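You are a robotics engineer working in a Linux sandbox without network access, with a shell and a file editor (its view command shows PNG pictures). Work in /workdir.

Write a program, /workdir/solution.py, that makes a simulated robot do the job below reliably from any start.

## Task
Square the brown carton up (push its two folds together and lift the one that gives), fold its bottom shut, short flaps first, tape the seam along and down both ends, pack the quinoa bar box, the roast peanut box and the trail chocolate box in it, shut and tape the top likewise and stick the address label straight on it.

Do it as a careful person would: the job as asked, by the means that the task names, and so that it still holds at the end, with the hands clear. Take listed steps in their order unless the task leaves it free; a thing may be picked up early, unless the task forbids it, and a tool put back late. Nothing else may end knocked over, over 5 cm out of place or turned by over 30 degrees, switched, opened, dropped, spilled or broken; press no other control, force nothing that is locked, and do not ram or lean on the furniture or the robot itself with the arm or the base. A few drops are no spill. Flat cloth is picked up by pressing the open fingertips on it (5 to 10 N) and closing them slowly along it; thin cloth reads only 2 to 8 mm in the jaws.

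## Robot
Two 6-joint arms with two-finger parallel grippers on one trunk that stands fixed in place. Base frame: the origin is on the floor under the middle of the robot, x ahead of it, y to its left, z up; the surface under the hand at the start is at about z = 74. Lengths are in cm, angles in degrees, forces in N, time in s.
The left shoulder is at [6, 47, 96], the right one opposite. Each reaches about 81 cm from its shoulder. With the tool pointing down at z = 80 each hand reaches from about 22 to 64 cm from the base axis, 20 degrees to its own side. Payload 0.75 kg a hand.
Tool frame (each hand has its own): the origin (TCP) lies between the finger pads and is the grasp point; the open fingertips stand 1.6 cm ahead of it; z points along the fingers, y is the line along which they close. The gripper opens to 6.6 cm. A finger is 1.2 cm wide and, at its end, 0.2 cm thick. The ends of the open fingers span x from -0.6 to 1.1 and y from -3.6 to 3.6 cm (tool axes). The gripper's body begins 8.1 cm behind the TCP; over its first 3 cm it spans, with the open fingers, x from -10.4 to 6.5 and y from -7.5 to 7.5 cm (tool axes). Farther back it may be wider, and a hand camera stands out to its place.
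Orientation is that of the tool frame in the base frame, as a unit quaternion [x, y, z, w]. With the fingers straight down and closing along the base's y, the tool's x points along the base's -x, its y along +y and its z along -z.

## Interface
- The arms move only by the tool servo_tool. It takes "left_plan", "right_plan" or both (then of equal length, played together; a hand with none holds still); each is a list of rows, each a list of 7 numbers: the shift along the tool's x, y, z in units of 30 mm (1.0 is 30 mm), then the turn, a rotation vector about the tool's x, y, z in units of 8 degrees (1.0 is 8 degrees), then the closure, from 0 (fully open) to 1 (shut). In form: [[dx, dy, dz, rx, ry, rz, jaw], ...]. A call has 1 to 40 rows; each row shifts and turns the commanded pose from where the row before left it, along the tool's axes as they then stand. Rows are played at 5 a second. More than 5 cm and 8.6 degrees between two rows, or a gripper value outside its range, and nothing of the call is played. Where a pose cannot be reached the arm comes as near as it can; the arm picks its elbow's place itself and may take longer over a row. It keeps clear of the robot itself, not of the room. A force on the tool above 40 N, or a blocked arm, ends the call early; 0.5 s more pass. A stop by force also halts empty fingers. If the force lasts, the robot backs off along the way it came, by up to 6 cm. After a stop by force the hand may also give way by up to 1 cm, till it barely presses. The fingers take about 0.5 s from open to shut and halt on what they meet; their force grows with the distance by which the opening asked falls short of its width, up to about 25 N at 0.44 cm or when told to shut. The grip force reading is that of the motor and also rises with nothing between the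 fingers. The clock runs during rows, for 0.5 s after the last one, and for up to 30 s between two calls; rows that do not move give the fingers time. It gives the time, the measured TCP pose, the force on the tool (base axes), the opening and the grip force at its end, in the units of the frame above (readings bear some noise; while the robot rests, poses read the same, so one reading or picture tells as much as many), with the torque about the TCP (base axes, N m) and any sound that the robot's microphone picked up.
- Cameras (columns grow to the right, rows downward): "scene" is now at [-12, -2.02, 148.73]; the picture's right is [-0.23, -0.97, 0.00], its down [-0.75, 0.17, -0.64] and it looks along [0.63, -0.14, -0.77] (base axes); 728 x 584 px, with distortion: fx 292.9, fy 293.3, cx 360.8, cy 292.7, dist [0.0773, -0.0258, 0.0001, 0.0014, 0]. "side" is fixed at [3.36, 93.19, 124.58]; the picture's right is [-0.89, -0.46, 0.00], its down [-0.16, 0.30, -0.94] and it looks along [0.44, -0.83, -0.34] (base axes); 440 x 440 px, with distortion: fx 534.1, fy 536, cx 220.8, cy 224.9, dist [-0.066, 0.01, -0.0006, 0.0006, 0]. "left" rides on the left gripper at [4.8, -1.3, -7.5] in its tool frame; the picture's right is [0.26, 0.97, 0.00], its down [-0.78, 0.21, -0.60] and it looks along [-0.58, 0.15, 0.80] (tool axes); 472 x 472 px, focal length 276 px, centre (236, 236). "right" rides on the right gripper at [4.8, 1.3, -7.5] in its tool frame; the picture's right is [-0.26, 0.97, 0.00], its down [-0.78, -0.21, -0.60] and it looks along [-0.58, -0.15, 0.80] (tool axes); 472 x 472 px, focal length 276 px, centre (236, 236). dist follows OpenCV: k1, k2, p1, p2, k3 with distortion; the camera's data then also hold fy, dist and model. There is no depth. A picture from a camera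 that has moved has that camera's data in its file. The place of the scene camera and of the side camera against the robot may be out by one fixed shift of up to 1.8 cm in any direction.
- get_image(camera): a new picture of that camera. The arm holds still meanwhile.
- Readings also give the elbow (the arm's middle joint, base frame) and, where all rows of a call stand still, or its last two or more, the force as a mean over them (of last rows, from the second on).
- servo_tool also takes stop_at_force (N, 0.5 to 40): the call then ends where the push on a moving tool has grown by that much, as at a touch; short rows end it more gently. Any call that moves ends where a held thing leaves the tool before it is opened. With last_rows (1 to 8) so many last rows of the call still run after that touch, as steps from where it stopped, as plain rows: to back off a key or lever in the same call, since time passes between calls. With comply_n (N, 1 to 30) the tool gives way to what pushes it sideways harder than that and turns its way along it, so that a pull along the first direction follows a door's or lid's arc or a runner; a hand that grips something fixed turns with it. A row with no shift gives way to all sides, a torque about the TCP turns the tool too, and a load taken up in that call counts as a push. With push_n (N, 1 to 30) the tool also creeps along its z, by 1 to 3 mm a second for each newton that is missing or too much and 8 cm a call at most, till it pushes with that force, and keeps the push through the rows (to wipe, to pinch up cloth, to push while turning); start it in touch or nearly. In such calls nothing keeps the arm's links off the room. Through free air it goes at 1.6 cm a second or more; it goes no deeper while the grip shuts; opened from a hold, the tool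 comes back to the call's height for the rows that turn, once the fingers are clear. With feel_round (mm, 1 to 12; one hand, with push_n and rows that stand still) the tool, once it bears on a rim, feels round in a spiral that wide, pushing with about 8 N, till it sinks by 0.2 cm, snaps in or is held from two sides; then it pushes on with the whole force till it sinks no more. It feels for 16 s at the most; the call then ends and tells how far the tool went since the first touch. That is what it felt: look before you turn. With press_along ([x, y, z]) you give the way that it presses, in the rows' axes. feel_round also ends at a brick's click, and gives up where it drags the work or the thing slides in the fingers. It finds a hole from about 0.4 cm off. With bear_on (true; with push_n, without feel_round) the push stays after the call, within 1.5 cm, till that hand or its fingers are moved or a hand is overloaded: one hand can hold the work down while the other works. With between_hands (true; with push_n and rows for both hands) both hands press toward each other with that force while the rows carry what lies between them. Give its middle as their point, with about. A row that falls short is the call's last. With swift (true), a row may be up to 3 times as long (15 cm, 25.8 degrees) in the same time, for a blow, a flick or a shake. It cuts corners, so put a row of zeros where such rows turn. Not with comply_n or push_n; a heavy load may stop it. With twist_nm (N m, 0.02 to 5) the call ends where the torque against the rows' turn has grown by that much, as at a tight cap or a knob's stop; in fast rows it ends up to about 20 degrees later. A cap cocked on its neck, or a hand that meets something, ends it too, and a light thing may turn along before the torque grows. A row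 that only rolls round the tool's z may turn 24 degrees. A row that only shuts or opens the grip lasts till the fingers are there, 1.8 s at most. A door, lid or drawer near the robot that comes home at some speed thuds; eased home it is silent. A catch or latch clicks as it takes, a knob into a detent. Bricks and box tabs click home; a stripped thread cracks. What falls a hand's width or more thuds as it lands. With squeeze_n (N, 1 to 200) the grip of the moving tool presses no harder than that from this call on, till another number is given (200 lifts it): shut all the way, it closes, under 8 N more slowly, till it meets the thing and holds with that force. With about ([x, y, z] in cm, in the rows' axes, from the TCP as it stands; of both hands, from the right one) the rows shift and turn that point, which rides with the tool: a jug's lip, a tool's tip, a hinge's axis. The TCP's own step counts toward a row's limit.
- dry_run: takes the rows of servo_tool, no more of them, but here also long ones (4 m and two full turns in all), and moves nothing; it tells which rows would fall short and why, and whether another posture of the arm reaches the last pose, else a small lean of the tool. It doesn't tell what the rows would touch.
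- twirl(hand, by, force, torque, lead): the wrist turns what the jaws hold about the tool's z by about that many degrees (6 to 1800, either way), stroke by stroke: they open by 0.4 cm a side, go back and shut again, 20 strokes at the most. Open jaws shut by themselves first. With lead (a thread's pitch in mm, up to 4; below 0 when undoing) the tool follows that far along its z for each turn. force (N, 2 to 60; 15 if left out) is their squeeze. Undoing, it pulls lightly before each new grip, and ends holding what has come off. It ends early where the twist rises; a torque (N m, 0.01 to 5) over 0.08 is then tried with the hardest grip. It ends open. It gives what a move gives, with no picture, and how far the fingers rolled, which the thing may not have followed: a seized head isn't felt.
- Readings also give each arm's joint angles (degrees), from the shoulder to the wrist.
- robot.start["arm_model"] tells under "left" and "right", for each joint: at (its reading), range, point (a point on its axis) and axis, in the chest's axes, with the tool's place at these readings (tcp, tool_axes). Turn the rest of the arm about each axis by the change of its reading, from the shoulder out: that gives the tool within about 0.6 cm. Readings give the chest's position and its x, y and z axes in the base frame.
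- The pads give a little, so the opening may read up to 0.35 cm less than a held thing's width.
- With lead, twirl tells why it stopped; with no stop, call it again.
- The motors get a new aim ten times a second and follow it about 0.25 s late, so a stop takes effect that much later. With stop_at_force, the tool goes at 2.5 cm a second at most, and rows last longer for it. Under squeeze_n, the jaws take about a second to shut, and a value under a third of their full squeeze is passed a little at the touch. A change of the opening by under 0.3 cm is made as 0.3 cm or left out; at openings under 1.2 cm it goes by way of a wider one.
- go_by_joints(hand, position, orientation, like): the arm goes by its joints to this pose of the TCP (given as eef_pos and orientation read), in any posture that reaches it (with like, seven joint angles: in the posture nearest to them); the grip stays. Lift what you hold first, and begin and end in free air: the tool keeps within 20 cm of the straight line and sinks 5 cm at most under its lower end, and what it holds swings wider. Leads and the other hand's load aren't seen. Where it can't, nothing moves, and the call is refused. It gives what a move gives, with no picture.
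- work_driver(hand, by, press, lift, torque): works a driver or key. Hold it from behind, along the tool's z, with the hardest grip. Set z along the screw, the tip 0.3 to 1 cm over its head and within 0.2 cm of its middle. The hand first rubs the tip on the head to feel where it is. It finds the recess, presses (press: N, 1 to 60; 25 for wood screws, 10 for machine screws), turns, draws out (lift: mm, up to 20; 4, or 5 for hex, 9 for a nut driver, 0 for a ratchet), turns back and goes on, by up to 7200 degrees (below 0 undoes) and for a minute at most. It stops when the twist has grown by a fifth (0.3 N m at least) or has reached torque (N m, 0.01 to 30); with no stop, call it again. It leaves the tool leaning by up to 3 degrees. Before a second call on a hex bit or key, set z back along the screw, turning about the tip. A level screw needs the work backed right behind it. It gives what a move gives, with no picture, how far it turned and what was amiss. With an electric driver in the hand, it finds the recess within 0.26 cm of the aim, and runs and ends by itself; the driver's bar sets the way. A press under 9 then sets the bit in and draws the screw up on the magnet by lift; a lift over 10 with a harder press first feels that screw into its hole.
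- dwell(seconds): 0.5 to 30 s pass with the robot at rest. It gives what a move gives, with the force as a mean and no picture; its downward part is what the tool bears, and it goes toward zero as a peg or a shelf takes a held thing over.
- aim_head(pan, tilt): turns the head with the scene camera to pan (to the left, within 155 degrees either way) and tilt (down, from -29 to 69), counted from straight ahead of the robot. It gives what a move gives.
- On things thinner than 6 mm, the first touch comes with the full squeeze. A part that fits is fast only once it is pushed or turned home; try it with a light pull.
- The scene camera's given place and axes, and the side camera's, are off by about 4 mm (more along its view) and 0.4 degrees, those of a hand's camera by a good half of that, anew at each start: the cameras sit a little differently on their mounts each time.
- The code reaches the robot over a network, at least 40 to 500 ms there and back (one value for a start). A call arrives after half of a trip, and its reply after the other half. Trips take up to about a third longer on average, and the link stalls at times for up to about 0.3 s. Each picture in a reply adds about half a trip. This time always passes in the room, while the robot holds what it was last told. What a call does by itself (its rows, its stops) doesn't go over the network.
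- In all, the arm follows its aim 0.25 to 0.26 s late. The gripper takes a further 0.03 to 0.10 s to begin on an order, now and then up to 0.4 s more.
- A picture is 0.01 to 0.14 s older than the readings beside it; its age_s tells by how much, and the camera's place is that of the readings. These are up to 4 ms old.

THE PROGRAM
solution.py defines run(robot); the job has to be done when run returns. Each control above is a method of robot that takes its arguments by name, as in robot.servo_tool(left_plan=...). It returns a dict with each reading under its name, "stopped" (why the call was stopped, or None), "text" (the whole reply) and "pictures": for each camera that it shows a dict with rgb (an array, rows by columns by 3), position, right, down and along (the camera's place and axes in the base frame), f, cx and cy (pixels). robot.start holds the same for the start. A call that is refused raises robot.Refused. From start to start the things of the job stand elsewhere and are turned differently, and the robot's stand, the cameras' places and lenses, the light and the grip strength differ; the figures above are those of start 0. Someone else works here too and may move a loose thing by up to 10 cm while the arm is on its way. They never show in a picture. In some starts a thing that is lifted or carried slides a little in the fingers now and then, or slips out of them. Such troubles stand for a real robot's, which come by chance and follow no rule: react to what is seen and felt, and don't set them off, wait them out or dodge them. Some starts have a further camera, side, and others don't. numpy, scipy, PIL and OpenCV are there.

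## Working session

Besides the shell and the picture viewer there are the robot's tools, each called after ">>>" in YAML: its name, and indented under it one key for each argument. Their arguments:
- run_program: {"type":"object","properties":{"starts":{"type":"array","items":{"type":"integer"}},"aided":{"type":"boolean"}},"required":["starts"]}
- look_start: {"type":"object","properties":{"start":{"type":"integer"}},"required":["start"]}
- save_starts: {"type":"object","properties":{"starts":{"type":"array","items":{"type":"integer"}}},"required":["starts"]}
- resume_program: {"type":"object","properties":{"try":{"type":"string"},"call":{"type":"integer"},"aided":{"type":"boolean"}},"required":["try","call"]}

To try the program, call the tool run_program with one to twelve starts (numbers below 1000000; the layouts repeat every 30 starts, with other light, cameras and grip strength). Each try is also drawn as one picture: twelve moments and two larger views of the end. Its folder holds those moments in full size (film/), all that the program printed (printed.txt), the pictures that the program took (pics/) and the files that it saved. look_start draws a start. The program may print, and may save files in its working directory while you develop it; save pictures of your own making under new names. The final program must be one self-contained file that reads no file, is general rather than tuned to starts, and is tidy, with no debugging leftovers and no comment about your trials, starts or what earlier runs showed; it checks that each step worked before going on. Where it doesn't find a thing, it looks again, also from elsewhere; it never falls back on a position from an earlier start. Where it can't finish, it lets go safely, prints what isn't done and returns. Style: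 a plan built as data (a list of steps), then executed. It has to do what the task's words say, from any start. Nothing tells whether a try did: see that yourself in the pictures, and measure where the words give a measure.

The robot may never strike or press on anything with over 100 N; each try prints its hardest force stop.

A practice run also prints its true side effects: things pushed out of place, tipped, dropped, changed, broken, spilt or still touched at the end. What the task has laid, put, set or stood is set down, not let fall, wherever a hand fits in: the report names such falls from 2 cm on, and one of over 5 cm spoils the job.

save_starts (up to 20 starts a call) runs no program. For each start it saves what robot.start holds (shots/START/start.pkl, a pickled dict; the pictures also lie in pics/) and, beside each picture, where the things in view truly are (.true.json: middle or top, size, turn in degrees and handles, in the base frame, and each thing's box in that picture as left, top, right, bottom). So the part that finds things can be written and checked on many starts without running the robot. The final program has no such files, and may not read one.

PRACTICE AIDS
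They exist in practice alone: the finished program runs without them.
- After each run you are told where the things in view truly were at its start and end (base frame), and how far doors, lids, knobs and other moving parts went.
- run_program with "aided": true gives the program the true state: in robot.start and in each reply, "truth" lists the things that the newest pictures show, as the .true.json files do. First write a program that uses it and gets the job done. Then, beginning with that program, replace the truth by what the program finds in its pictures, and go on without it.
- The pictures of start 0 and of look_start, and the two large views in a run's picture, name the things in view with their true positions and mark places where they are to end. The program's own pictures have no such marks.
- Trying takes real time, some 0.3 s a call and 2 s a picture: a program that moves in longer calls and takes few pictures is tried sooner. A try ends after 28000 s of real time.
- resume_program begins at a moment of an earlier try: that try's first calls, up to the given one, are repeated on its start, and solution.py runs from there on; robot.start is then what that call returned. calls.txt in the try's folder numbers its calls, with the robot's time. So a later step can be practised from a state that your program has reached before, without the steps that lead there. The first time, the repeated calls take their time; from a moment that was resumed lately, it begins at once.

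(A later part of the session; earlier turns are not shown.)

```bash
cd /workdir && ls && ls src exp tmp && wc -l src/*.py exp/*.py && cat src/10_geo.py src/20_arm.py
```

```text
exp
pics
runs
shots
solution.py
src
start0
tmp
exp:
c1.py
e1.py
e10.py
e11.py
e2.py
e3.py
e4.py
e5.py
e6.py
e7.py
e8.py
e9.py
f1.py
f2.py
f3.py
f4.py
f5.py
f6.py
f7.py
f8.py
f9.py
g1.py
g2.py
g3.py
g4.py
g5.py
gs.py
lib0.py
truth.py

src:
10_geo.py
20_arm.py
30_cal.py
35_room.py
37_poses.py
50_job.py
dev_post.py
dev_pre.py

tmp:
a.png
b.png
ba.py
ba0.pkl
ba1.pkl
ba3.pkl
bafit.py
cal.py
cal0.pkl
cal1.pkl
cal3.pkl
calt.py
comp.py
design.py
fake.py
go.sh
gunm.py
k1.py
k2.py
k3.py
k4.py
k5.py
k6.py
k7.py
k8.py
lay.py
lg.py
m.py
m0.png
m1.png
mk.py
plat.py
pts1.npy
pts3.npy
sag.py
tile.py
top.py
trk.py
  127 src/10_geo.py
  142 src/20_arm.py
   96 src/30_cal.py
   67 src/35_room.py
   35 src/37_poses.py
  458 src/50_job.py
   38 src/dev_post.py
   21 src/dev_pre.py
   22 exp/c1.py
   34 exp/e1.py
   16 exp/e10.py
   15 exp/e11.py
   24 exp/e2.py
   26 exp/e3.py
   24 exp/e4.py
   33 exp/e5.py
   34 exp/e6.py
   13 exp/e7.py
    9 exp/e8.py
   24 exp/e9.py
    3 exp/f1.py
    6 exp/f2.py
   24 exp/f3.py
   19 exp/f4.py
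   21 exp/f5.py
   29 exp/f6.py
    2 exp/f7.py
   16 exp/f8.py
    2 exp/f9.py
   28 exp/g1.py
   27 exp/g2.py
   18 exp/g3.py
    5 exp/g4.py
    2 exp/g5.py
    4 exp/gs.py
  143 exp/lib0.py
   48 exp/truth.py
 1655 total
"""Make up, pack, tape and label a carton with two arms.

Lengths are in cm and angles in degrees, in the base frame.  The job is the list of steps in plan().
"""
from collections import namedtuple

import cv2
import numpy as np
from scipy.optimize import least_squares, minimize
from scipy.spatial.transform import Rotation

X, Y, Z = np.eye(3)
TABLE = 74.0


class Trouble(Exception):
    """A step did not work."""


# ---------------------------------------------------------------- geometry

def vec(*values):
    return np.array(values, float)


def unit(v):
    return v / np.linalg.norm(v, axis=-1, keepdims=True)


def sin(angle):
    return np.sin(np.radians(angle))


def cos(angle):
    return np.cos(np.radians(angle))


def wrap(angle, period=360):
    return (angle + period / 2) % period - period / 2


def turn(axis, angle=1.0):
    """Rotation about a unit axis by an angle, or by a rotation vector."""
    return cv2.Rodrigues(np.radians(np.asarray(axis, float) * angle))[0]


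def turn_of(matrix):
    return np.degrees(Rotation.from_matrix(matrix).as_rotvec())


def heading(yaw, down=0.0):
    return vec(cos(yaw) * cos(down), sin(yaw) * cos(down), -sin(down))


def yaw_of(v):
    return float(np.degrees(np.arctan2(v[1], v[0])))


def frame(z, x=None, y=None):
    """Tool axes from the direction of the fingers and a hint for one other axis."""
    z = unit(z)
    y = unit(np.cross(z, x) if y is None else y - z * (y @ z))
    return np.column_stack([np.cross(y, z), y, z])


def at_height(p, z):
    return vec(p[0], p[1], z)


# ---------------------------------------------------------------- arm model

SHOULDER = vec(6, -47, 96)
UPPER, UPPER_BEND, FORE, HAND = np.hypot(5.955, 30), np.degrees(np.arctan2(5.955, 30)), 30.0, 19.97
LOWEST, HIGHEST = vec(-170, -100, 24, -165, 8, -168), vec(170, 67, 172, 165, 121, 168)
FLANGE = np.array([[0, 0, 1.0], [0, 1, 0], [-1, 0, 0]])
MIRROR = {"left": np.diag([1.0, -1, 1]), "right": np.eye(3)}
FRICTION = vec(0.09, 0.73, 0.49, 0.22, 0.23, 0.2)      # degrees by which each joint trails its aim
SAG = vec(0, 0.023, 0.0143, 0.059, 0.03, 0)            # degrees per cm of the hand's lever
GIVE = vec(7.2, 2.2, 2.6, 5, 2, 30) / 1000             # degrees per N cm
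STRAIN = vec(3, 1.5, 1.5, 0, 0, 0)                     # most degrees of wind-up against a lag
OPEN = 6.6
TIP = 1.6                                              # fingertips ahead of the tool centre


def linkage(q):
    """Tool pose, joint axes and joint places of the right arm."""
    waist = turn(Z, q[0])
    elbow = SHOULDER + waist @ turn(Y, q[1] + UPPER_BEND) @ Z * UPPER
    fore = waist @ turn(Y, q[1] + q[2] - 90)
    wrist = elbow + fore @ X * FORE
    rolled = fore @ turn(X, q[3])
    bent = rolled @ turn(Y, q[4])
    axes = bent @ turn(X, q[5]) @ FLANGE
    return (wrist + axes[:, 2] * HAND, axes, np.array([Z, waist @ Y, waist @ Y, fore @ X, rolled @ Y, bent @ X]),
            np.array([SHOULDER, SHOULDER, elbow, wrist, wrist, wrist]))


def forward(side, q):
    p, axes = linkage(q)[:2]
    return MIRROR[side] @ p, MIRROR[side] @ axes @ MIRROR[side]


def inverse(side, p, axes):
    """Joint angles for a tool pose, with the elbow up and the wrist bent down."""
    p, axes = MIRROR[side] @ p, MIRROR[side] @ axes @ MIRROR[side]
    wrist = p - axes[:, 2] * HAND - SHOULDER
    span = min(np.linalg.norm(wrist), UPPER + FORE - 1e-6)
    lean = np.arctan2(np.hypot(wrist[0], wrist[1]), wrist[2])
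    lean -= np.arccos((UPPER ** 2 + span ** 2 - FORE ** 2) / (2 * UPPER * span))
    bend = np.pi - np.arccos((UPPER ** 2 + FORE ** 2 - span ** 2) / (2 * UPPER * FORE))
    q = vec(yaw_of(wrist), np.degrees(lean) - UPPER_BEND, np.degrees(bend) + UPPER_BEND)
    w = (turn(Z, q[0]) @ turn(Y, q[1] + q[2] - 90)).T @ axes @ FLANGE.T
    return np.r_[q, np.degrees([np.arctan2(w[1, 0], -w[2, 0]), np.arccos(np.clip(w[0, 0], -1, 1)),
                                np.arctan2(w[0, 1], w[0, 2])])]


def margin(side, p, axes):
    """Degrees left to the nearest joint limit; negative where the pose is out of reach."""
    q = inverse(side, p, axes)
    return float(min((q - LOWEST).min(), (HIGHEST - q).min()))


def sag(q, load=0.0):
    """How far the joints yield to the weight of the hand and of its load."""
    p, axes, spindles, places = linkage(q)
    return (np.cross(SAG[:, None] * (p - 12 * axes[:, 2] - places) + GIVE[:, None] * load * (p - places), -Z) * spindles).sum(1)


# A waypoint: tool centre, tool axes, opening (None keeps each as it is) and the force to bear with.
Pose = namedtuple("Pose", "p axes gap push", defaults=(None, None, None, np.zeros(3)))


def tip_pose(tip, axes, gap=None, push=np.zeros(3)):
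    return Pose(tip - axes[:, 2] * TIP, axes, gap, push)


class Arm:
    """One arm in true coordinates; zero errors, friction and sag are allowed for in what it is told."""

    def __init__(self, side, reading):
        self.side = side
        self.zero = np.zeros(6)         # true minus read joint angles
        self.mount = np.zeros(6)        # shift and turn of the hand camera on its mount
        self.drift = np.zeros(6)        # direction in which each joint last moved
        self.lever = Z * TIP            # where a push acts, in the tool's axes
        self.load = 0.0                 # weight in the hand
        self.read(reading)
        self.gap = OPEN if self.opening > OPEN - 0.4 else 0.0
        self.settle()

    def read(self, reading):
        self.q = np.delete(reading[self.side + "_joint angles"], 2)
        self.opening = reading[self.side + "_opening"]
        self.force = np.array(reading[self.side + "_force"])

    @property
    def pose(self):
        return Pose(*forward(self.side, self.q + self.zero), self.gap)

    @property
    def tip(self):
        return self.pose.p + self.pose.axes[:, 2] * TIP

    @property
    def lag(self):
        """How far the tool is held back from its goal."""
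        return self.goal.p - self.pose.p

    def aim_for(self, q):
        return forward(self.side, q + FRICTION * self.drift - sag(q, self.load))

    def settle(self):
        """Take the present pose as the goal; true while nothing but a carried load acts on the tool."""
        self.goal, self.aim, self.strain = self.pose, self.aim_for(self.q), np.zeros(6)

    def joints_for(self, pose):
        """Joint angles of a pose, wound up so far that the soft joints bear its push."""
        q = inverse(self.side, pose.p, pose.axes)
        spindles, places = linkage(q)[2:]
        point, push = MIRROR[self.side] @ (pose.p + pose.axes @ self.lever), MIRROR[self.side] @ pose.push
        return q + self.strain + GIVE * (np.cross(point - places, push) * spindles).sum(1)

    def stiffen(self):
        """Wind the joints up by what they lag, against a force that was not foreseen."""
        short = inverse(self.side, *self.goal[:2]) - self.q - self.zero
        self.strain = np.clip(self.strain + 0.8 * short * (STRAIN > 0), -STRAIN, STRAIN)

    def row(self, pose):
        q = self.joints_for(pose)
        self.drift = np.clip(self.drift + (q - self.joints_for(self.goal)) / 0.15, -1, 1)
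        (p0, axes0), (p1, axes1) = self.aim, self.aim_for(q - self.zero)
        self.goal, self.aim, self.gap = pose, (p1, axes1), pose.gap
        return [*map(float, axes0.T @ (p1 - p0) / 3), *map(float, turn_of(axes0.T @ axes1) / 8), 1 - pose.gap / OPEN]

    def through(self, *stops):
        """Waypoints that take the joints evenly from one set of angles to the next."""
        stops = [inverse(self.side, *self.pose[:2]), *stops]
        return [Pose(*forward(self.side, q)) for a, b in zip(stops, stops[1:])
                for q in np.linspace(a, b, int(abs(b - a).max() / 6) + 2)[1:]]

    def glide(self, pose):
        """Waypoints to a pose: straight for the tool centre, joint by joint for its turn."""
        q0, q1 = inverse(self.side, *self.goal[:2]), inverse(self.side, *pose[:2])
        return [Pose(self.goal.p + (pose.p - self.goal.p) * t, forward(self.side, q0 + (q1 - q0) * t)[1], pose.gap)
                for t in np.linspace(0, 1, 7)[1:-1]] + [pose]


class Body:
    """Moves one or both arms through waypoints."""

    def __init__(self, robot):
        self.robot, self.sounds = robot, []
        self.left, self.right = self.arms = Arm("left", robot.start), Arm("right", robot.start)

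    def move(self, paths, step=3.0, swing=6.0, free=True, **options):
        """Play {arm: waypoints} in step with each other.  Give free=False for a move that begins in contact."""
        for arm in paths:
            if free:
                arm.settle()
        tracks = {arm: [arm.goal] for arm in paths}
        for k in range(max(map(len, paths.values()))):
            legs = {}
            for arm, path in paths.items():
                a, b = tracks[arm][-1], path[min(k, len(path) - 1)]
                b = Pose(*(old if new is None else new for old, new in zip(a, b)))
                legs[arm] = a, b, turn_of(a.axes.T @ b.axes)
            count = int(max(max(np.linalg.norm(b.p - a.p) / step, np.linalg.norm(w) / swing,
                                np.linalg.norm(b.push - a.push) / 3) for a, b, w in legs.values()) + 0.95) or 1
            for arm, (a, b, w) in legs.items():
                tracks[arm] += [Pose(a.p + (b.p - a.p) * t, a.axes @ turn(w, t), b.gap, a.push + (b.push - a.push) * t)
                                for t in np.arange(1, count + 1) / count]
        for arm, track in tracks.items():
            if min(margin(arm.side, *pose[:2]) for pose in track) < -2.5:
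                raise Trouble(f"the {arm.side} arm cannot reach that far")
        for k in range(1, len(next(iter(tracks.values()))), 40):
            plans = {arm.side + "_plan": [arm.row(pose) for pose in track[k:k + 40]] for arm, track in tracks.items()}
            reply = self.note(self.robot.servo_tool(**plans, **options))
            if reply["stopped"]:
                for arm in paths:
                    arm.settle()
                raise Trouble("the move was stopped: " + reply["stopped"])

    def insist(self, paths, **options):
        """Play waypoints one by one, each time making up for the lag so far."""
        for stage in zip(*paths.values()):
            self.move({arm: [pose] for arm, pose in zip(paths, stage)}, free=False, **options)
            for arm in paths:
                arm.stiffen()

    def relax(self):
        for arm in self.arms:
            arm.strain = np.zeros(6)

    def go(self, arm, *path, **options):
        self.move({arm: path}, **options)

    def fly(self, goals):
        """Take {arm: pose} through free air."""
        self.move({arm: arm.glide(pose) for arm, pose in goals.items()})

    def wait(self, seconds):
        self.note(self.robot.dwell(seconds=seconds))

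    def note(self, reply):
        for arm in self.arms:
            arm.read(reply)
        self.sounds.append(str(reply.get("heard") or ""))
        return reply
```

```bash
cd /workdir && cat src/30_cal.py src/35_room.py src/37_poses.py
```

```text
# ---------------------------------------------------------------- cameras

class View:
    """A picture with its camera's pose."""

    def __init__(self, picture, arm=None):
        self.rgb, self.arm, self.q = picture["rgb"], arm, None if arm is None else arm.q
        self.matrix = np.array([[picture["f"], 0, picture["cx"] - 0.5],
                                [0, picture.get("fy", picture["f"]), picture["cy"] - 0.5], [0, 0, 1]])
        self.dist = np.array(picture.get("dist", [0] * 5), float)
        axes = np.column_stack([picture[k] for k in ("right", "down", "along")])
        self.given = np.array(picture["position"], float), Rotation.from_matrix(axes).as_matrix()
        self.origin, self.axes = self.given

    def correct(self, mount, zero=None):
        """Set the true pose from the errors of the camera's mount and of the joints that carry it."""
        origin, axes = self.given
        origin, axes = origin + axes @ mount[:3], axes @ turn(mount[3:])
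        if self.arm is not None:
            (p0, axes0), (p1, axes1) = forward(self.arm.side, self.q), forward(self.arm.side, self.q + zero)
            origin, axes = p1 + axes1 @ axes0.T @ (origin - p0), axes1 @ axes0.T @ axes
        self.origin, self.axes = origin, axes
        return self

    def project(self, points):
        local = (np.asarray(points, float) - self.origin) @ self.axes
        x, y = np.moveaxis(local[..., :2] / np.maximum(local[..., 2:], 0.3), -1, 0).clip(-2.0, 2.0)
        k1, k2, p1, p2, _ = self.dist
        r = np.minimum(x * x + y * y, 2.6)
        gain = 1 + k1 * r + k2 * r * r
        bent = np.stack([x * gain + 2 * p1 * x * y + p2 * (r + 2 * x * x),
                         y * gain + 2 * p2 * x * y + p1 * (r + 2 * y * y)], -1)
        return bent * np.diag(self.matrix)[:2] + self.matrix[:2, 2]

    def sights(self, pixels):
        """Unit rays through pixels, in the camera's axes."""
        flat = cv2.undistortPoints(np.asarray(pixels, float).reshape(-1, 1, 2), self.matrix, self.dist)[:, 0]
        return unit(np.c_[flat, np.ones(len(flat))])

    def on_plane(self, pixels, z):
        rays = self.sights(pixels) @ self.axes.T
        return self.origin + rays * (z - self.origin[2]) / rays[:, 2:]


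def match_views(views):
    """Pairs of rays from two views that see the same spot: view numbers and rays in camera axes."""
    sift, matcher, found, pairs = cv2.SIFT_create(2000, contrastThreshold=0.015), cv2.BFMatcher(), [], []
    for view in views:
        spots, looks = sift.detectAndCompute(cv2.cvtColor(view.rgb, cv2.COLOR_RGB2GRAY), None)
        found.append((view.sights([np.subtract(spot.pt, 0.25) for spot in spots]), looks))
    for i, j in zip(*np.triu_indices(len(views), 1)):
        best = matcher.knnMatch(found[i][1], found[j][1], k=2)
        good = np.array([(m.queryIdx, m.trainIdx) for m, n in best if m.distance < 0.75 * n.distance], int)
        if len(good) < 12:
            continue
        a, b = found[i][0][good[:, 0]], found[j][0][good[:, 1]]
        plane = unit(np.cross(views[j].origin - views[i].origin, a @ views[i].axes.T))
        keep = (abs((plane * (b @ views[j].axes.T)).sum(1)) < 0.16) & (np.linalg.norm(a - b, axis=1) > 0.02)
        a, b = a[keep], b[keep]
        if len(a) < 12:
            continue
        keep = cv2.findEssentialMat(a[:, :2] / a[:, 2:], b[:, :2] / b[:, 2:], np.eye(3), cv2.RANSAC, 0.999, 0.004)[1]
        if keep is not None and keep.sum() >= 10:
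            keep = np.flatnonzero(keep)
            keep = keep[::len(keep) // 100 + 1]
            pairs.append(np.c_[np.tile([i, j], (len(keep), 1)), a[keep], b[keep]])
    if not pairs:
        raise Trouble("the cameras see nothing in common")
    pairs = np.vstack(pairs)
    return pairs[:, 0].astype(int), pairs[:, 1].astype(int), pairs[:, 2:5], pairs[:, 5:]


def solve_errors(views):
    """Joint zeros and camera mounts that make all views agree: rows for left, right and the scene camera."""
    first, second, a, b = match_views(views)
    joints, mount = [0.6, 0.6, 0.6, 2.0, 2.0, 2.0], [0.2, 0.2, 0.35, 0.2, 0.2, 0.2]
    spread = np.array([mount + joints, mount + joints, [1.2, 1.2, 1.2, 0.4, 0.4, 0.4] + [1e-6] * 6])

    def misses(x):
        errors = x.reshape(3, 12) * spread
        for view in views:
            row = errors[2 if view.arm is None else int(view.arm.side == "right")]
            view.correct(row[:6], row[6:])
        origins, axes = np.array([v.origin for v in views]), np.array([v.axes for v in views])
        base = unit(origins[second] - origins[first])
        u, v = np.einsum("kij,kj->ki", axes[first], a), np.einsum("kij,kj->ki", axes[second], b)
        nu, nv = np.cross(base, u), np.cross(base, v)
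        return 280 * (nu * v).sum(1) / np.sqrt((nu * nu).sum(1) + (nv * nv).sum(1) + 1e-4)

    x = np.zeros(36)
    for scale in (20, 6, 2, 0.8, 0.5):
        weight = 0.6 / (1 + (misses(x) / scale) ** 2)
        x = least_squares(lambda y: np.r_[misses(y) * weight, y], x, max_nfev=4).x
    return x.reshape(3, 12) * spread, int((abs(misses(x)) < 0.7).sum()), len(a)


# ---------------------------------------------------------------- things and clearance

class Block(namedtuple("Block", "middle yaw size")):
    """An upright cuboid."""

    @property
    def axes(self):
        return turn(Z, self.yaw)

    def corners(self):
        signs = np.array([[x, y, z] for z in (-1, 1) for x, y in ((-1, -1), (1, -1), (1, 1), (-1, 1))])
        return self.middle + signs * self.size / 2 @ self.axes.T

    def distance(self, points):
        out = abs((points - self.middle) @ self.axes) - self.size / 2
        return np.linalg.norm(out.clip(0), axis=-1) + out.max(-1).clip(None, 0)


def hand_points(pose):
    """Points on the skin of a hand: fingers, rail, both cameras and the wrist."""
    points = [(0.2 + x * (0.6 + 0.2 * d), y * (pose.gap / 2 + 0.3 + 0.2 * d), TIP - d)
              for d in np.arange(0, 9.8, 0.8) for x in (-1, 0, 1) for y in (-1, 1)]
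    for xs, ys, zs in (((-2, 2), np.linspace(-7.5, 7.5, 9), (-8.1, -11.1)), ((3.5, 6.5), (-3, 0, 3), (-7.2, -10)),
                       ((-6.5, -8.5, -10.4), (-2.2, 0, 2.2), (-8.1, -13)), ((-3, 3), (-3, 3), (-14, -17, -20, -23))):
        points += [(x, y, z) for x in xs for y in ys for z in zs]
    return pose.p + np.array(points) @ pose.axes.T


def clearance(poses, blocks):
    points = np.vstack([hand_points(pose) for pose in poses])
    return min(block.distance(points).min() for block in blocks)


def reach(side, poses):
    return min(margin(side, *pose[:2]) for pose in poses)


def shifted(pose, by, gap=None):
    return Pose(pose.p + by, pose.axes, pose.gap if gap is None else gap)


def backed(pose, by, gap=None):
    return shifted(pose, -by * pose.axes[:, 2], gap)



LONG, WIDE, DEEP, FLAP, CARD = 22.0, 15.0, 10.0, 7.5, 0.35


class Carton(namedtuple("Carton", "middle axes")):
    """The carton's pose: its axes run along the seam, across the seam and toward the bottom."""

    def holds(self, pose):
        return Pose(self.middle + self.axes @ pose.p, self.axes @ pose.axes, pose.gap, self.axes @ pose.push)

    def resting(self, place, bottom, lift=0.0):
        """This pose moved onto the table at a place; the bottom flaps stand out by a given length."""
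        corners = Block(Z * (bottom - FLAP) / 2, 0, vec(LONG + 2 * CARD, WIDE + 2 * CARD, DEEP + FLAP + bottom)).corners()
        return Carton(at_height(place, TABLE + lift - (corners @ self.axes[2]).min()), self.axes)

    def way_to(self, place, axes, bottom, count=9):
        """Stations from here to another place and turn, clear of the table."""
        spin = turn_of(axes @ self.axes.T)
        way = [Carton(None, turn(spin, t) @ self.axes).resting(self.middle + (place - self.middle) * t, bottom, 1.5)
               for t in np.linspace(0, 1, count)]
        return [self, *way, way[-1].resting(place, bottom)]


# ---------------------------------------------------------------- hand poses on the upright carton

def flap_press(side, rim, yaw, short):
    """How a hand folds the flap on its side: the room in its joints, and its pose by the flap's angle."""
    out = heading(yaw if short else yaw - 90) * (1 if side == "left" else -1)
    half, moment = (LONG / 2, 22) if short else (WIDE / 2, 30)

    def press(angle, share=1.0, off=0.0, radius=None):
        up, normal = Z * cos(angle) - out * sin(angle), out * cos(angle) + Z * sin(angle)
        pitch = np.interp(angle, [0, 90, 145], [15, 45, 68] if short else [22, 38, 38])
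        lever = np.interp(angle, [30, 100, 135], [6, 4.2, 3.6] if short else [6, 5.3, 5.3])
        axes = frame(heading(yaw_of(-out) + skew, pitch), x=-Z)
        tip = rim + out * half + up * (radius or lever) + normal * (CARD + off + 0.6 * abs(axes[:, 0] @ normal))
        push = normal + Z * (0 if radius else 0.3 * max(cos(angle), 0))
        return tip_pose(tip, axes, 0.0 if skew else OPEN, -push * share * moment / lever)

    for skew in (0,) if short else (0, 15, 25, 35, 45):
        room = reach(side, [press(0, 0, 3), press(0, 0, 0, 2), press(45), press(90)] + [press(145)] * short)
        if room > 6:
            break
    return room, press


def straddle(rim, yaw, up=0.0, force=0.0):
    """The left hand with a fingertip on each long flap."""
    return tip_pose(rim + heading(yaw) * 4 + Z * (0.75 + up), frame(heading(yaw + 180, 55), x=-Z), OPEN, -Z * force)


def steady(rim, yaw, up=0.0, force=0.0):
    """The left hand on the left flap, out of the tape gun's way."""
    poses = [tip_pose(rim + heading(yaw - 90) * 5.8 + heading(yaw) + Z * (0.8 + up), frame(heading(yaw + 90 + skew, 45), x=-Z), 0.0, -Z * force)
             for skew in (45, 35, 25, 15, 0)]
    return poses[max([0] + [k for k, pose in enumerate(poses) if reach("left", [shifted(pose, Z * (4 - up))]) > 6])]
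```

```bash
cd /workdir && sed -n 1,420p src/50_job.py
```

```text
# ---------------------------------------------------------------- the job

BOXES = {"roast peanut box": vec(7.5, 5.2, 4.0), "quinoa bar box": vec(9.0, 4.8, 3.8),
         "trail chocolate box": vec(10.0, 4.5, 3.0)}
SURVEY = np.array([[0, -20, 152, 80, 38, -42], [18, -42, 152, -4, 26, 60], [58, -36, 162, -90, 30, 38],
                   [78, -4, 134, -62, 64, 96], [64, 0, 98, -20, 72, 70], [54, -16, 104, 4, 60, 72],
                   [50, -2, 106, 12, 56, 34], [50, 22, 60, -40, 74, -18]], float)
DOWN = frame(-Z, y=Y)
ROLLER = 1.2
TABLETOP = Block(vec(60, 0, TABLE - 5), 0, vec(200, 300, 10))


class Job:
    def __init__(self, robot):
        self.robot, self.body = robot, Body(robot)
        self.left, self.right = self.body.arms
        self.head = np.zeros(6)     # error of the scene camera
        self.things = {}            # Blocks of what stands on the table, by name

    # ------------------------------------------------------------ looking

    def look(self, arm=None):
        name = "scene" if arm is None else arm.side
        view = View(self.robot.get_image(camera=name)["pictures"][name], arm)
        return view.correct(self.head) if arm is None else view.correct(arm.mount, arm.zero)

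    def withdraw(self, *arms):
        """Lift the hands and take them out of the scene camera's way."""
        arms = arms or self.body.arms
        rests = {arm: Pose(MIRROR[arm.side] @ vec(30, -44 if arm is self.left else -62, 104), DOWN, OPEN) for arm in arms}
        arms = [arm for arm in arms if np.linalg.norm(arm.pose.p - rests[arm].p) > 3]
        if arms:
            self.body.move({arm: self.route(arm, rests[arm]) for arm in arms})

    def route(self, arm, pose, over=None):
        """Waypoints to a pose by way of a safe height."""
        over = self.ceiling() if over is None else over
        start = arm.pose
        up = self.raised(arm, start, over)
        arm.goal = up
        path = arm.glide(self.raised(arm, pose, over))
        arm.goal = start
        return [up] + path + [pose]

    def ceiling(self):
        return max([TABLE + 8] + [block.corners()[:, 2].max() for block in self.things.values()]) + 3

    @staticmethod
    def raised(arm, pose, over):
        """The pose lifted till the hand is above a height, and drawn in if that is out of reach."""
        pose = shifted(pose, Z * max(0.0, over - hand_points(pose)[:, 2].min()))
        inward = unit(at_height(MIRROR[arm.side] @ SHOULDER - pose.p, 0))
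        for pull in range(12):
            if reach(arm.side, [shifted(pose, inward * pull)]) > 0:
                return shifted(pose, inward * pull)
        return pose

    def others(self, *names):
        return [block for name, block in self.things.items() if name not in names]

    def calibrate(self):
        self.robot.aim_head(pan=-12, tilt=47)
        self.withdraw()
        views = [self.look()]
        for k in range(len(SURVEY)):
            self.body.fly({arm: Pose(*forward(arm.side, SURVEY[(k + lead) % len(SURVEY)]), OPEN)
                           for arm, lead in ((self.left, 4), (self.right, 0))})
            views += [self.look(arm) for arm in self.body.arms]
        errors, agreeing, _ = solve_errors(views)
        if agreeing < 300:
            raise Trouble("the cameras do not agree")
        for arm, row in zip(self.body.arms, errors):
            arm.mount, arm.zero = row[:6], row[6:]
        self.head, self.survey = errors[2, :6], views
        self.withdraw()

    # ------------------------------------------------------------ the small boxes

    def grip_for(self, name, pitches=(0, 12, -12, 24, -24)):
        """The most upright pose in which the left hand can take a box across its width, or None."""
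        box = self.things[name]
        for pitch in pitches:
            for yaw in (wrap(box.yaw + 45, 180) - 45, wrap(box.yaw + 45, 180) + 135):
                grip = Pose(at_height(box.middle, box.middle[2] + box.size[2] / 2 - 0.3),
                            frame(heading(yaw, 90 - pitch), y=heading(yaw + 90)), OPEN)
                poses = [grip, backed(grip, 3), backed(grip, 6)]
                if reach("left", poses) > 3 and clearance(poses, self.others(name)) > 0.7:
                    return grip
        return None

    def slide_box(self, name, goal):
        """Draw a box over the table with two fingertips on its top."""
        box, options = self.things[name], []
        way = at_height(goal - box.middle, 0)
        top = at_height(box.middle, TABLE + box.size[2]) - unit(way) * 0.5
        for arm in self.body.arms:
            for yaw in (box.yaw + 90, box.yaw - 90):
                for lean in (0, 15, -15, 30, -30, 42, -42):
                    pose = tip_pose(top, frame(heading(yaw, 90 - lean), y=heading(yaw + 90)), 4.0)
                    poses = [pose, backed(pose, 4), backed(pose, 8), shifted(pose, way), shifted(pose, way + 4 * Z)]
                    room = clearance(poses, self.others(name) + [TABLETOP])
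                    options.append((min(room, 2) * 8 + min(reach(arm.side, poses) - 3, 0) * 20 - abs(lean) / 10, arm, pose))
        _, arm, pose = max(options, key=lambda option: option[0])
        self.body.go(arm, *self.route(arm, backed(pose, 8)), backed(pose, 2))
        self.body.go(arm, shifted(pose, -0.45 * Z), step=0.6)
        self.body.go(arm, shifted(pose, way * (1 + 0.6 / np.linalg.norm(way)) - 0.45 * Z), step=1.0, free=False)
        self.body.go(arm, shifted(arm.pose, Z), backed(arm.pose, 5), step=1.5, free=False)
        self.withdraw(arm)

    def take_box(self, name, *pitches):
        """Grip a box with the left hand and lift it a little."""
        arm = self.left
        for _ in range(6):
            self.find_boxes()
            grip = self.grip_for(name, *pitches)
            if grip is None:
                self.slide_box(name, self.open_spot(name))
                continue
            self.body.go(arm, *self.route(arm, backed(grip, 6)))
            if not self.refine_box(name, arm) or (grip := self.grip_for(name, *pitches)) is None:
                self.withdraw(arm)
                continue
            self.body.go(arm, backed(grip, 3.5), grip, step=1.0)
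            self.body.go(arm, Pose(gap=0.0), squeeze_n=12)
            if abs(arm.opening - BOXES[name][1]) < 0.6:
                self.body.go(arm, backed(grip, 4, 0.0), step=1.2, free=False)
                return grip
            self.body.go(arm, Pose(gap=OPEN), Pose(), backed(grip, 6), free=False)
            self.withdraw(arm)
        raise Trouble(f"the {name} could not be picked up")

    def open_spot(self, name):
        """The nearest free place to which a box can be slid so that the left hand can take it."""
        box = self.things[name]
        spots = [box.middle + far * heading(yaw) for far in (4, 6, 8, 11, 14, 18) for yaw in (135, 160, 110, 180, 90, 60, 0, -135)]
        try:
            for spot in spots:
                way = np.linspace(box.corners(), box.corners() + spot - box.middle, 6)[1:].reshape(-1, 3)
                self.things[name] = box._replace(middle=spot - 1.5 * unit(spot - box.middle))
                if spot[0] > self.corner[0] + 5 and min(b.distance(way).min() for b in self.others(name)) > 0.3 and self.grip_for(name):
                    return spot
        finally:
            self.things[name] = box
        raise Trouble(f"the {name} is out of reach")

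    def set_aside(self, name, place):
        """Clear the work area: put a box by the table's left edge."""
        grip, arm, box = self.take_box(name), self.left, self.things[name]
        spin = turn(Z, wrap(-90 - yaw_of(np.cross(grip.axes[:, 1], Z))))
        middle = at_height(self.corner + vec(5 + 9.5 * place, -8.5, 0), box.middle[2])
        down = Pose(middle + spin @ (grip.p - box.middle), spin @ grip.axes, 0.0)
        self.body.go(arm, *self.route(arm, shifted(down, 2 * Z), self.ceiling() + 2))
        self.body.go(arm, down, step=0.6)
        self.body.go(arm, Pose(gap=OPEN), free=False)
        self.body.go(arm, backed(down, 5, OPEN))
        self.things[name] = Block(middle, -90, box.size)
        self.withdraw(arm)

    def pack(self, name, along, floor):
        """Set a box down crosswise in the carton, so far along the seam and so high above the table."""
        arm = self.left
        grip, box = self.take_box(name, (12,)), self.things[name]
        rim, yaw = self.standing()
        spin = turn(Z, wrap(yaw - 90 - yaw_of(grip.axes[:, 0])))
        middle = at_height(rim + heading(yaw) * along + heading(yaw - 90) * 0.3, TABLE + floor + box.size[2] / 2)
        down = Pose(middle + spin @ (grip.p - box.middle), spin @ grip.axes, 0.0)
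        over = shifted(down, Z * (rim[2] + FLAP + 2 - middle[2] + box.size[2] / 2))
        body = self.body
        body.go(arm, *self.route(arm, over, self.ceiling() + 3)); stat(self, 'over')
        body.go(arm, shifted(down, 3 * Z), step=1.2)
        body.go(arm, shifted(down, 0.2 * Z), step=0.6, free=False); stat(self, 'down'); self.look(arm); print(self.robot.T[name])
        body.go(arm, Pose(gap=box.size[1] + 0.7), Pose(), free=False)
        body.go(arm, shifted(down, 3 * Z, arm.gap), shifted(over, -2 * Z, arm.gap), step=1.5, free=False)
        self.look(arm); print(self.robot.T[name])
        del self.things[name]
        self.withdraw(arm); stat(self, 'packed', 0)

    # ------------------------------------------------------------ squaring the carton

    def draw_flat(self):
        """Slide the flat carton to where both hands reach its folds."""
        arm, goal = self.right, self.corner + vec(8.5, -36, 0)
        for _ in range(5):
            fold, yaw = self.find_flat()
            if np.linalg.norm(fold - goal) < 2.5 and abs(yaw + 90) < 12:
                return
            top = Z * 1.1
            first = tip_pose(fold + heading(yaw) * 19 + top, frame(-Z, y=-heading(yaw)), OPEN)
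            last = tip_pose(goal - Y * 19 + top, DOWN, OPEN)
            self.body.go(arm, *self.route(arm, shifted(first, 2 * Z)))
            self.body.go(arm, shifted(first, -0.7 * Z), step=0.6)
            self.body.go(arm, shifted(first, (last.p - first.p) / 3 - 0.7 * Z), shifted(last, -0.7 * Z), step=1.5, swing=3, free=False)
            self.body.go(arm, shifted(last, at_height(arm.lag, -0.7)), step=0.6, free=False)
            self.body.go(arm, shifted(arm.pose, Z), shifted(arm.pose, 5 * Z), step=1.5, free=False)
            self.withdraw(arm)
        raise Trouble("the flat carton could not be moved into place")

    def square_up(self):
        body, left, right = self.body, self.left, self.right
        fold, yaw = self.find_flat()
        along = heading(yaw)
        left_axes, right_axes = frame(heading(yaw, 45), x=-Z), frame(heading(yaw + 180, 45), x=-Z)

        def rim(angle, far):
            """A point of the upper wall while the short walls stand at an angle."""
            return fold + along * (far + WIDE * cos(angle)) + Z * (CARD + WIDE * sin(angle))

        def stop(force):
            return tip_pose(fold - 0.3 * along + 0.55 * Z, left_axes, OPEN, along * force)

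        def lift(angle, force, down=0.0):
            return tip_pose(rim(angle, LONG + 0.3), right_axes, OPEN, -along * force - Z * down)

        def drag(angle, down):
            return tip_pose(rim(angle, 6) + Z * 0.95, left_axes, OPEN, -Z * down)

        beside = {left: shifted(stop(0), -2.5 * along), right: shifted(lift(2, 0), 2.5 * along - 0.2 * Z)}
        body.move({arm: self.route(arm, shifted(pose, 2 * Z)) for arm, pose in beside.items()})
        body.move({arm: [pose] for arm, pose in beside.items()}, step=0.6)
        body.move({left: [stop(0), stop(12)], right: [lift(1.5, 0), lift(1.5, 12)]}, step=0.5, free=False); stat(self, 'pinch')
        span = np.linalg.norm(left.tip - right.tip)
        for angle, force in ((28, 14), (35, 18), (42, 22)):
            body.move({left: [stop(force)], right: [lift(angle - 7, force), lift(angle, force)]}, step=0.7, free=False)
            stat(self, f'a{angle}'); print(span - np.linalg.norm(left.tip - right.tip))
            if span - np.linalg.norm(left.tip - right.tip) > (angle / 28) ** 2 * 0.6:
                break
        else:
            raise Trouble("the carton does not open")
        rise = ((angle + 4, 8, 0), (55, 6, 1), (70, 5, 4), (84, 3, 8))
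        body.move({left: [stop(force) for _, force, _ in rise], right: [lift(*stage) for stage in rise]}, step=1.0, free=False); stat(self, 'a85')
        body.go(left, shifted(stop(0), Z - 4 * along), shifted(drag(84, 0), 3 * Z - 12 * along), shifted(drag(84, 0), 2 * Z), free=False)
        body.go(left, drag(84, 0), drag(84, 9), step=0.7); stat(self, 'top')
        body.go(right, backed(right.pose, 5), free=False); stat(self, 'handed')
        body.go(left, *[drag(angle, 9) for angle in range(90, 136, 5)], step=1.0, free=False); stat(self, 'a135')
        body.wait(10)
        body.go(left, *[drag(angle, 6) for angle in range(130, 89, -5)], drag(90, 0), shifted(drag(88, 0), 2 * Z), step=1.0, free=False)
        stat(self, 'back')
        self.things["carton"] = Block(fold + along * 11 + Z * 7.7, yaw, vec(22.7, 25, 15.4))
        self.withdraw(); stat(self, 'rest')

    # ------------------------------------------------------------ carrying the carton

    def bearing(self, arm, stations, face, spot):
        """The best way for a hand to bear on a wall at every station, as a pose in the carton's axes."""
        blocks, options = self.others("carton") + [TABLETOP], []
        half = abs(face) @ vec(LONG, WIDE, DEEP) / 2 + CARD
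        for phase in range(0, 360, 30):
            across = turn(face, phase) @ Z
            for tilt in (12, 24, 36):
                for flip in (1, -1):
                    axes = frame(across * sin(tilt) - face * cos(tilt), x=flip * across)
                    grip = tip_pose(spot + face * (half + 0.6 * sin(tilt)), axes, 0.0)
                    poses = [place.holds(backed(grip, 3)) for place in (stations[0], stations[-1])]
                    poses[1:1] = [place.holds(grip) for place in stations]
                    joints = np.array([inverse(arm.side, *pose[:2]) for pose in poses])
                    room = min((joints - LOWEST).min(), (HIGHEST - joints).min(), 12)
                    if room > 0 and abs(np.diff(joints, axis=0)).max() < 45:
                        travel = abs(np.diff(joints, axis=0)).max()
                        options.append((room + 6 * min(clearance(poses, blocks), 2.5) - travel / 4 - tilt / 6, grip))
        if not options:
            raise Trouble(f"the {arm.side} hand cannot follow the carton")
        return max(options, key=lambda option: option[0])[1]

    def carry(self, stations, axis, spot, squeeze=6):
        """Hold the carton between the hands by two opposite walls and take it through stations."""
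        side = axis * np.sign(stations[0].axes[1] @ axis)
        faces = {self.left: side, self.right: -side}
        grips = {arm: self.bearing(arm, stations, face, spot) for arm, face in faces.items()}
        print('grips', [(g.axes[:, 2].round(2), g.axes[:, 0].round(2)) for g in grips.values()])

        def at(place, force=0.0, off=0.0):
            return {arm: place.holds(shifted(grip, faces[arm] * off)._replace(push=-faces[arm] * force))
                    for arm, grip in grips.items()}

        def play(*stages, **options):
            self.body.move({arm: [stage[arm] for stage in stages] for arm in grips}, **options)

        self.body.move({arm: self.route(arm, pose) for arm, pose in at(stations[0], off=3).items()})
        play(at(stations[0]), at(stations[0], squeeze), step=0.7); stat(self, 'held')
        play(*[at(place, squeeze) for place in stations[1:len(stations) // 2]], step=1.2, swing=4, free=False); stat(self, 'mid')
        play(*[at(place, squeeze) for place in stations[len(stations) // 2:]], step=1.2, swing=4, free=False); stat(self, 'down')
        play(at(stations[-1]), at(stations[-1], off=3), step=0.8, free=False)
        self.carton = stations[-1]
        self.withdraw()

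    def stand_up(self):
        """Turn the lying tube so that its bottom is up."""
        self.carry(self.find_carton().way_to(self.corner + vec(12, -45, 0), turn(Z, -90), FLAP), X, 3.3 * Z)

    def turn_over(self):
        """Roll the carton onto an end wall and from there onto its taped bottom."""
        first = self.find_carton()
        near = -np.sign(first.axes[0, 0])
        upright = turn(Z, -8) @ np.diag([-near, -near, 1.0])
        self.carry(first.way_to(vec(self.corner[0] + 8, -8, 0), turn(heading(82), 90) @ upright, CARD), Y, near * 6 * X - 1.5 * Z)
        stat(self, 'quarter')
        self.carry(self.find_carton().way_to(self.packing_spot(), turn(heading(82), 180) @ upright, CARD), Y, -3.8 * Z)
        stat(self, 'over')

    def packing_spot(self):
        return vec(self.corner[0] + 7.5, np.interp(self.corner[0], [27, 33], [-3, 1]), 0)

    # ------------------------------------------------------------ flaps

    def standing(self):
        """Find the upright carton; gives the middle of its upper rim and the direction of the seam."""
        carton = self.find_carton()
        self.things["carton"] = Block(carton.middle, yaw_of(carton.axes[:, 0]), vec(LONG + 1, WIDE + 1, DEEP + 2 * FLAP))
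        return carton.middle + Z * DEEP / 2, wrap(yaw_of(carton.axes[:, 0]) - 130, 180) + 130

    def swing(self, spot, seam):
        """Take the carton by a long flap and set it on a spot with its seam in a given direction."""
        arm = self.right
        rim, yaw = self.standing()

        def pinch(middle, yaw, flip):
            return Pose(at_height(middle + heading(yaw + 90) * (WIDE + CARD) / 2, rim[2] + FLAP - 2.2),
                        frame(-Z, x=flip * heading(yaw)), OPEN)

        flip = max((1, -1), key=lambda f: reach("right", [pinch(rim, yaw, f), pinch(spot, seam, f)]))
        first, last = pinch(rim, yaw, flip), pinch(spot, seam, flip)
        self.body.go(arm, *self.route(arm, backed(first, 5)))
        self.body.go(arm, first, step=1.2)
        self.body.go(arm, Pose(gap=0.0), squeeze_n=14); stat(self, 'pinched'); print(arm.opening)
        way = [shifted(pinch(rim + (spot - rim) * t, yaw + (seam - yaw) * t, flip), 0.8 * Z, 0.0) for t in np.linspace(0, 1, 7)]
        self.body.go(arm, *way, last._replace(gap=0.0), step=1.2, swing=4, free=False)
        self.body.go(arm, Pose(gap=OPEN), free=False)
        self.body.go(arm, backed(last, 5))
        self.carton = Carton(at_height(spot, self.carton.middle[2]), turn(Z, seam - yaw) @ self.carton.axes)
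        self.withdraw(arm); stat(self, 'swung', 0)

    def bend(self, start, stop, rest):
        """Pinch both long flaps at one angle, hold them at another and let go where they come to rest."""
        body, (rim, yaw) = self.body, self.standing()

        def pinch(arm, angle, gap=0.0):
            side = 1 if arm is self.left else -1
            out, along = heading(yaw - 90) * side, heading(yaw) * side * stagger
            up = Z * cos(angle) - out * sin(angle)
            return Pose(rim + out * (WIDE + CARD) / 2 + along * 5.5 + up * 5.3, frame(-up, x=-along), gap)

        rooms = {}
        for stagger in (1, -1):
            rooms[stagger] = min(reach(arm.side, [backed(pinch(arm, angle), far) for angle in (start, stop, rest) for far in (0, 5)]) for arm in body.arms)
        stagger = max(rooms, key=rooms.get); print(rooms)
        body.move({arm: self.route(arm, backed(pinch(arm, start, OPEN), 5)) for arm in body.arms})
        body.move({arm: [pinch(arm, start, OPEN)] for arm in body.arms}, step=1.2)
        body.move({arm: [Pose(gap=0.0)] for arm in body.arms}, squeeze_n=200); print(self.left.opening, self.right.opening)
        body.move({arm: [pinch(arm, angle) for angle in np.linspace(start, stop, 9)] for arm in body.arms}, step=0.8, swing=3, free=False); stat(self, 'bent')
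        body.wait(10)
        body.move({arm: [pinch(arm, angle) for angle in np.linspace(stop, rest, 4)] for arm in body.arms}, step=0.8, swing=3, free=False)
        body.move({arm: [Pose(gap=OPEN)] for arm in body.arms}, free=False)
        body.move({arm: [backed(pinch(arm, rest, OPEN), 5)] for arm in body.arms}, step=1.5)
        self.withdraw(); stat(self, 'rest', 0)

    def fold(self, short):
        """Break the creases of two opposite flaps, each against the other hand, then hold both folded till they set."""
        body, left, right = self.body, self.left, self.right
        rim, yaw = self.standing()
        presses = {arm: flap_press(arm.side, rim, yaw, short)[1] for arm in body.arms}

        def paths(stages):
            return {arm: [presses[arm](*stage) for stage in way] for arm, way in stages.items()}

        body.move({arm: self.route(arm, presses[arm](0, 0, 3)) for arm in body.arms})
        broken, rest, last = (110, 60, 145) if short else (50, 22, 90)
        angles = range(10, broken + 1, 10)
        for folding, backing, lean, radius in ((right, left, 0, 3.0), (left, right, *((0, -0.8) if short else (28, 3.2)))):
            body.move(paths({folding: [(0, 0, 2), (0, 0, 2), (0, 0)],
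                             backing: [(0, 0, 2), (lean, 0, 2, radius), (lean, 0, 0, radius)]}), step=0.8)
            body.insist(paths({folding: [(angle,) for angle in angles],
                               backing: [(lean, max(cos(angle), 0) / cos(lean), 0, radius) for angle in angles]}), step=0.8)
            stat(self, 'down')
            body.wait(10 if short else 3)
            body.relax()
            body.move(paths({folding: [(broken - 12, 0.4), (rest, 0), (rest, 0, 2)],
                             backing: [(lean, 0.2, 0, radius), (lean, 0, 0, radius), (lean, 0, 2, radius)]}), step=0.8, free=False)
            stat(self, 'let', 0)
        body.move(paths({left: [(rest, 0, 2)] * 3 + [(rest, 0)], right: [(0, 0, 2.5), (rest / 2, 0, 2), (rest, 0, 2), (rest, 0)]}), step=0.8)
        angles = np.linspace(rest, last, 9)[1:]
        body.insist(paths({arm: [(angle, min(1, (angle - rest) / 25)) for angle in angles] for arm in body.arms}), step=0.8); stat(self, 'both')
        body.wait(12)
        body.relax()
        body.move(paths({arm: [(last - back, 0) for back in range(10, 51, 10)] + [(last - 55, 0, 2)] for arm in body.arms}), step=0.8, free=False)
        self.withdraw(); stat(self, 'folded', 0)

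    # ------------------------------------------------------------ taping

    def gun_grip(self):
        gun = self.things["gun"]
        return Pose(at_height(gun.middle + gun.axes @ vec(-4.3, -1.8, 0), 75.9),
                    frame(heading(gun.yaw, 52), y=-gun.axes[:, 1]), OPEN)

    def gun_lift(self):
        """Joint angles with the gun just above its place, and high above it."""
        low = shifted(self.gun_grip(), 2.5 * Z)
        q = inverse("right", *low[:2])
        return q, np.r_[inverse("right", low.p + vec(-5, 0, 20), low.axes)[:3], q[3:]]

    def take_gun(self):
        arm, grip = self.right, self.gun_grip()
        ready = backed(grip, 7)
        self.body.go(arm, *arm.through(np.r_[self.gun_lift()[1][:3], inverse("right", *ready[:2])[3:]], inverse("right", *ready[:2])))
        self.body.go(arm, grip, step=1.0)
        self.body.go(arm, Pose(gap=0.0), squeeze_n=200)
        gun = self.things["gun"]
        arm.lever = grip.axes.T @ (gun.middle + gun.axes @ vec(14.15, -5.05, 0) - grip.p)
        self.gun_hold, arm.load = grip.axes.T @ gun.axes, 3.0
        self.body.go(arm, *arm.through(*self.gun_lift()), step=1.5, free=False)

    def rolling(self, roller, way, lean, push=np.zeros(3)):
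        """The right hand's pose with the gun's roller at a place; the gun leans by an angle toward its way."""
        ahead, side = -Z * cos(lean) - way * sin(lean), np.cross(Z, way)
        axes = np.column_stack([ahead, np.cross(side, ahead), side]) @ self.gun_hold.T
        return Pose(roller - axes @ self.right.lever, axes, 0.0, push)

    def tape(self):
        """Roll up the far wall, along the seam and down the near wall, then cut; the left hand holds the carton down."""
        body, left, right = self.body, self.left, self.right
```

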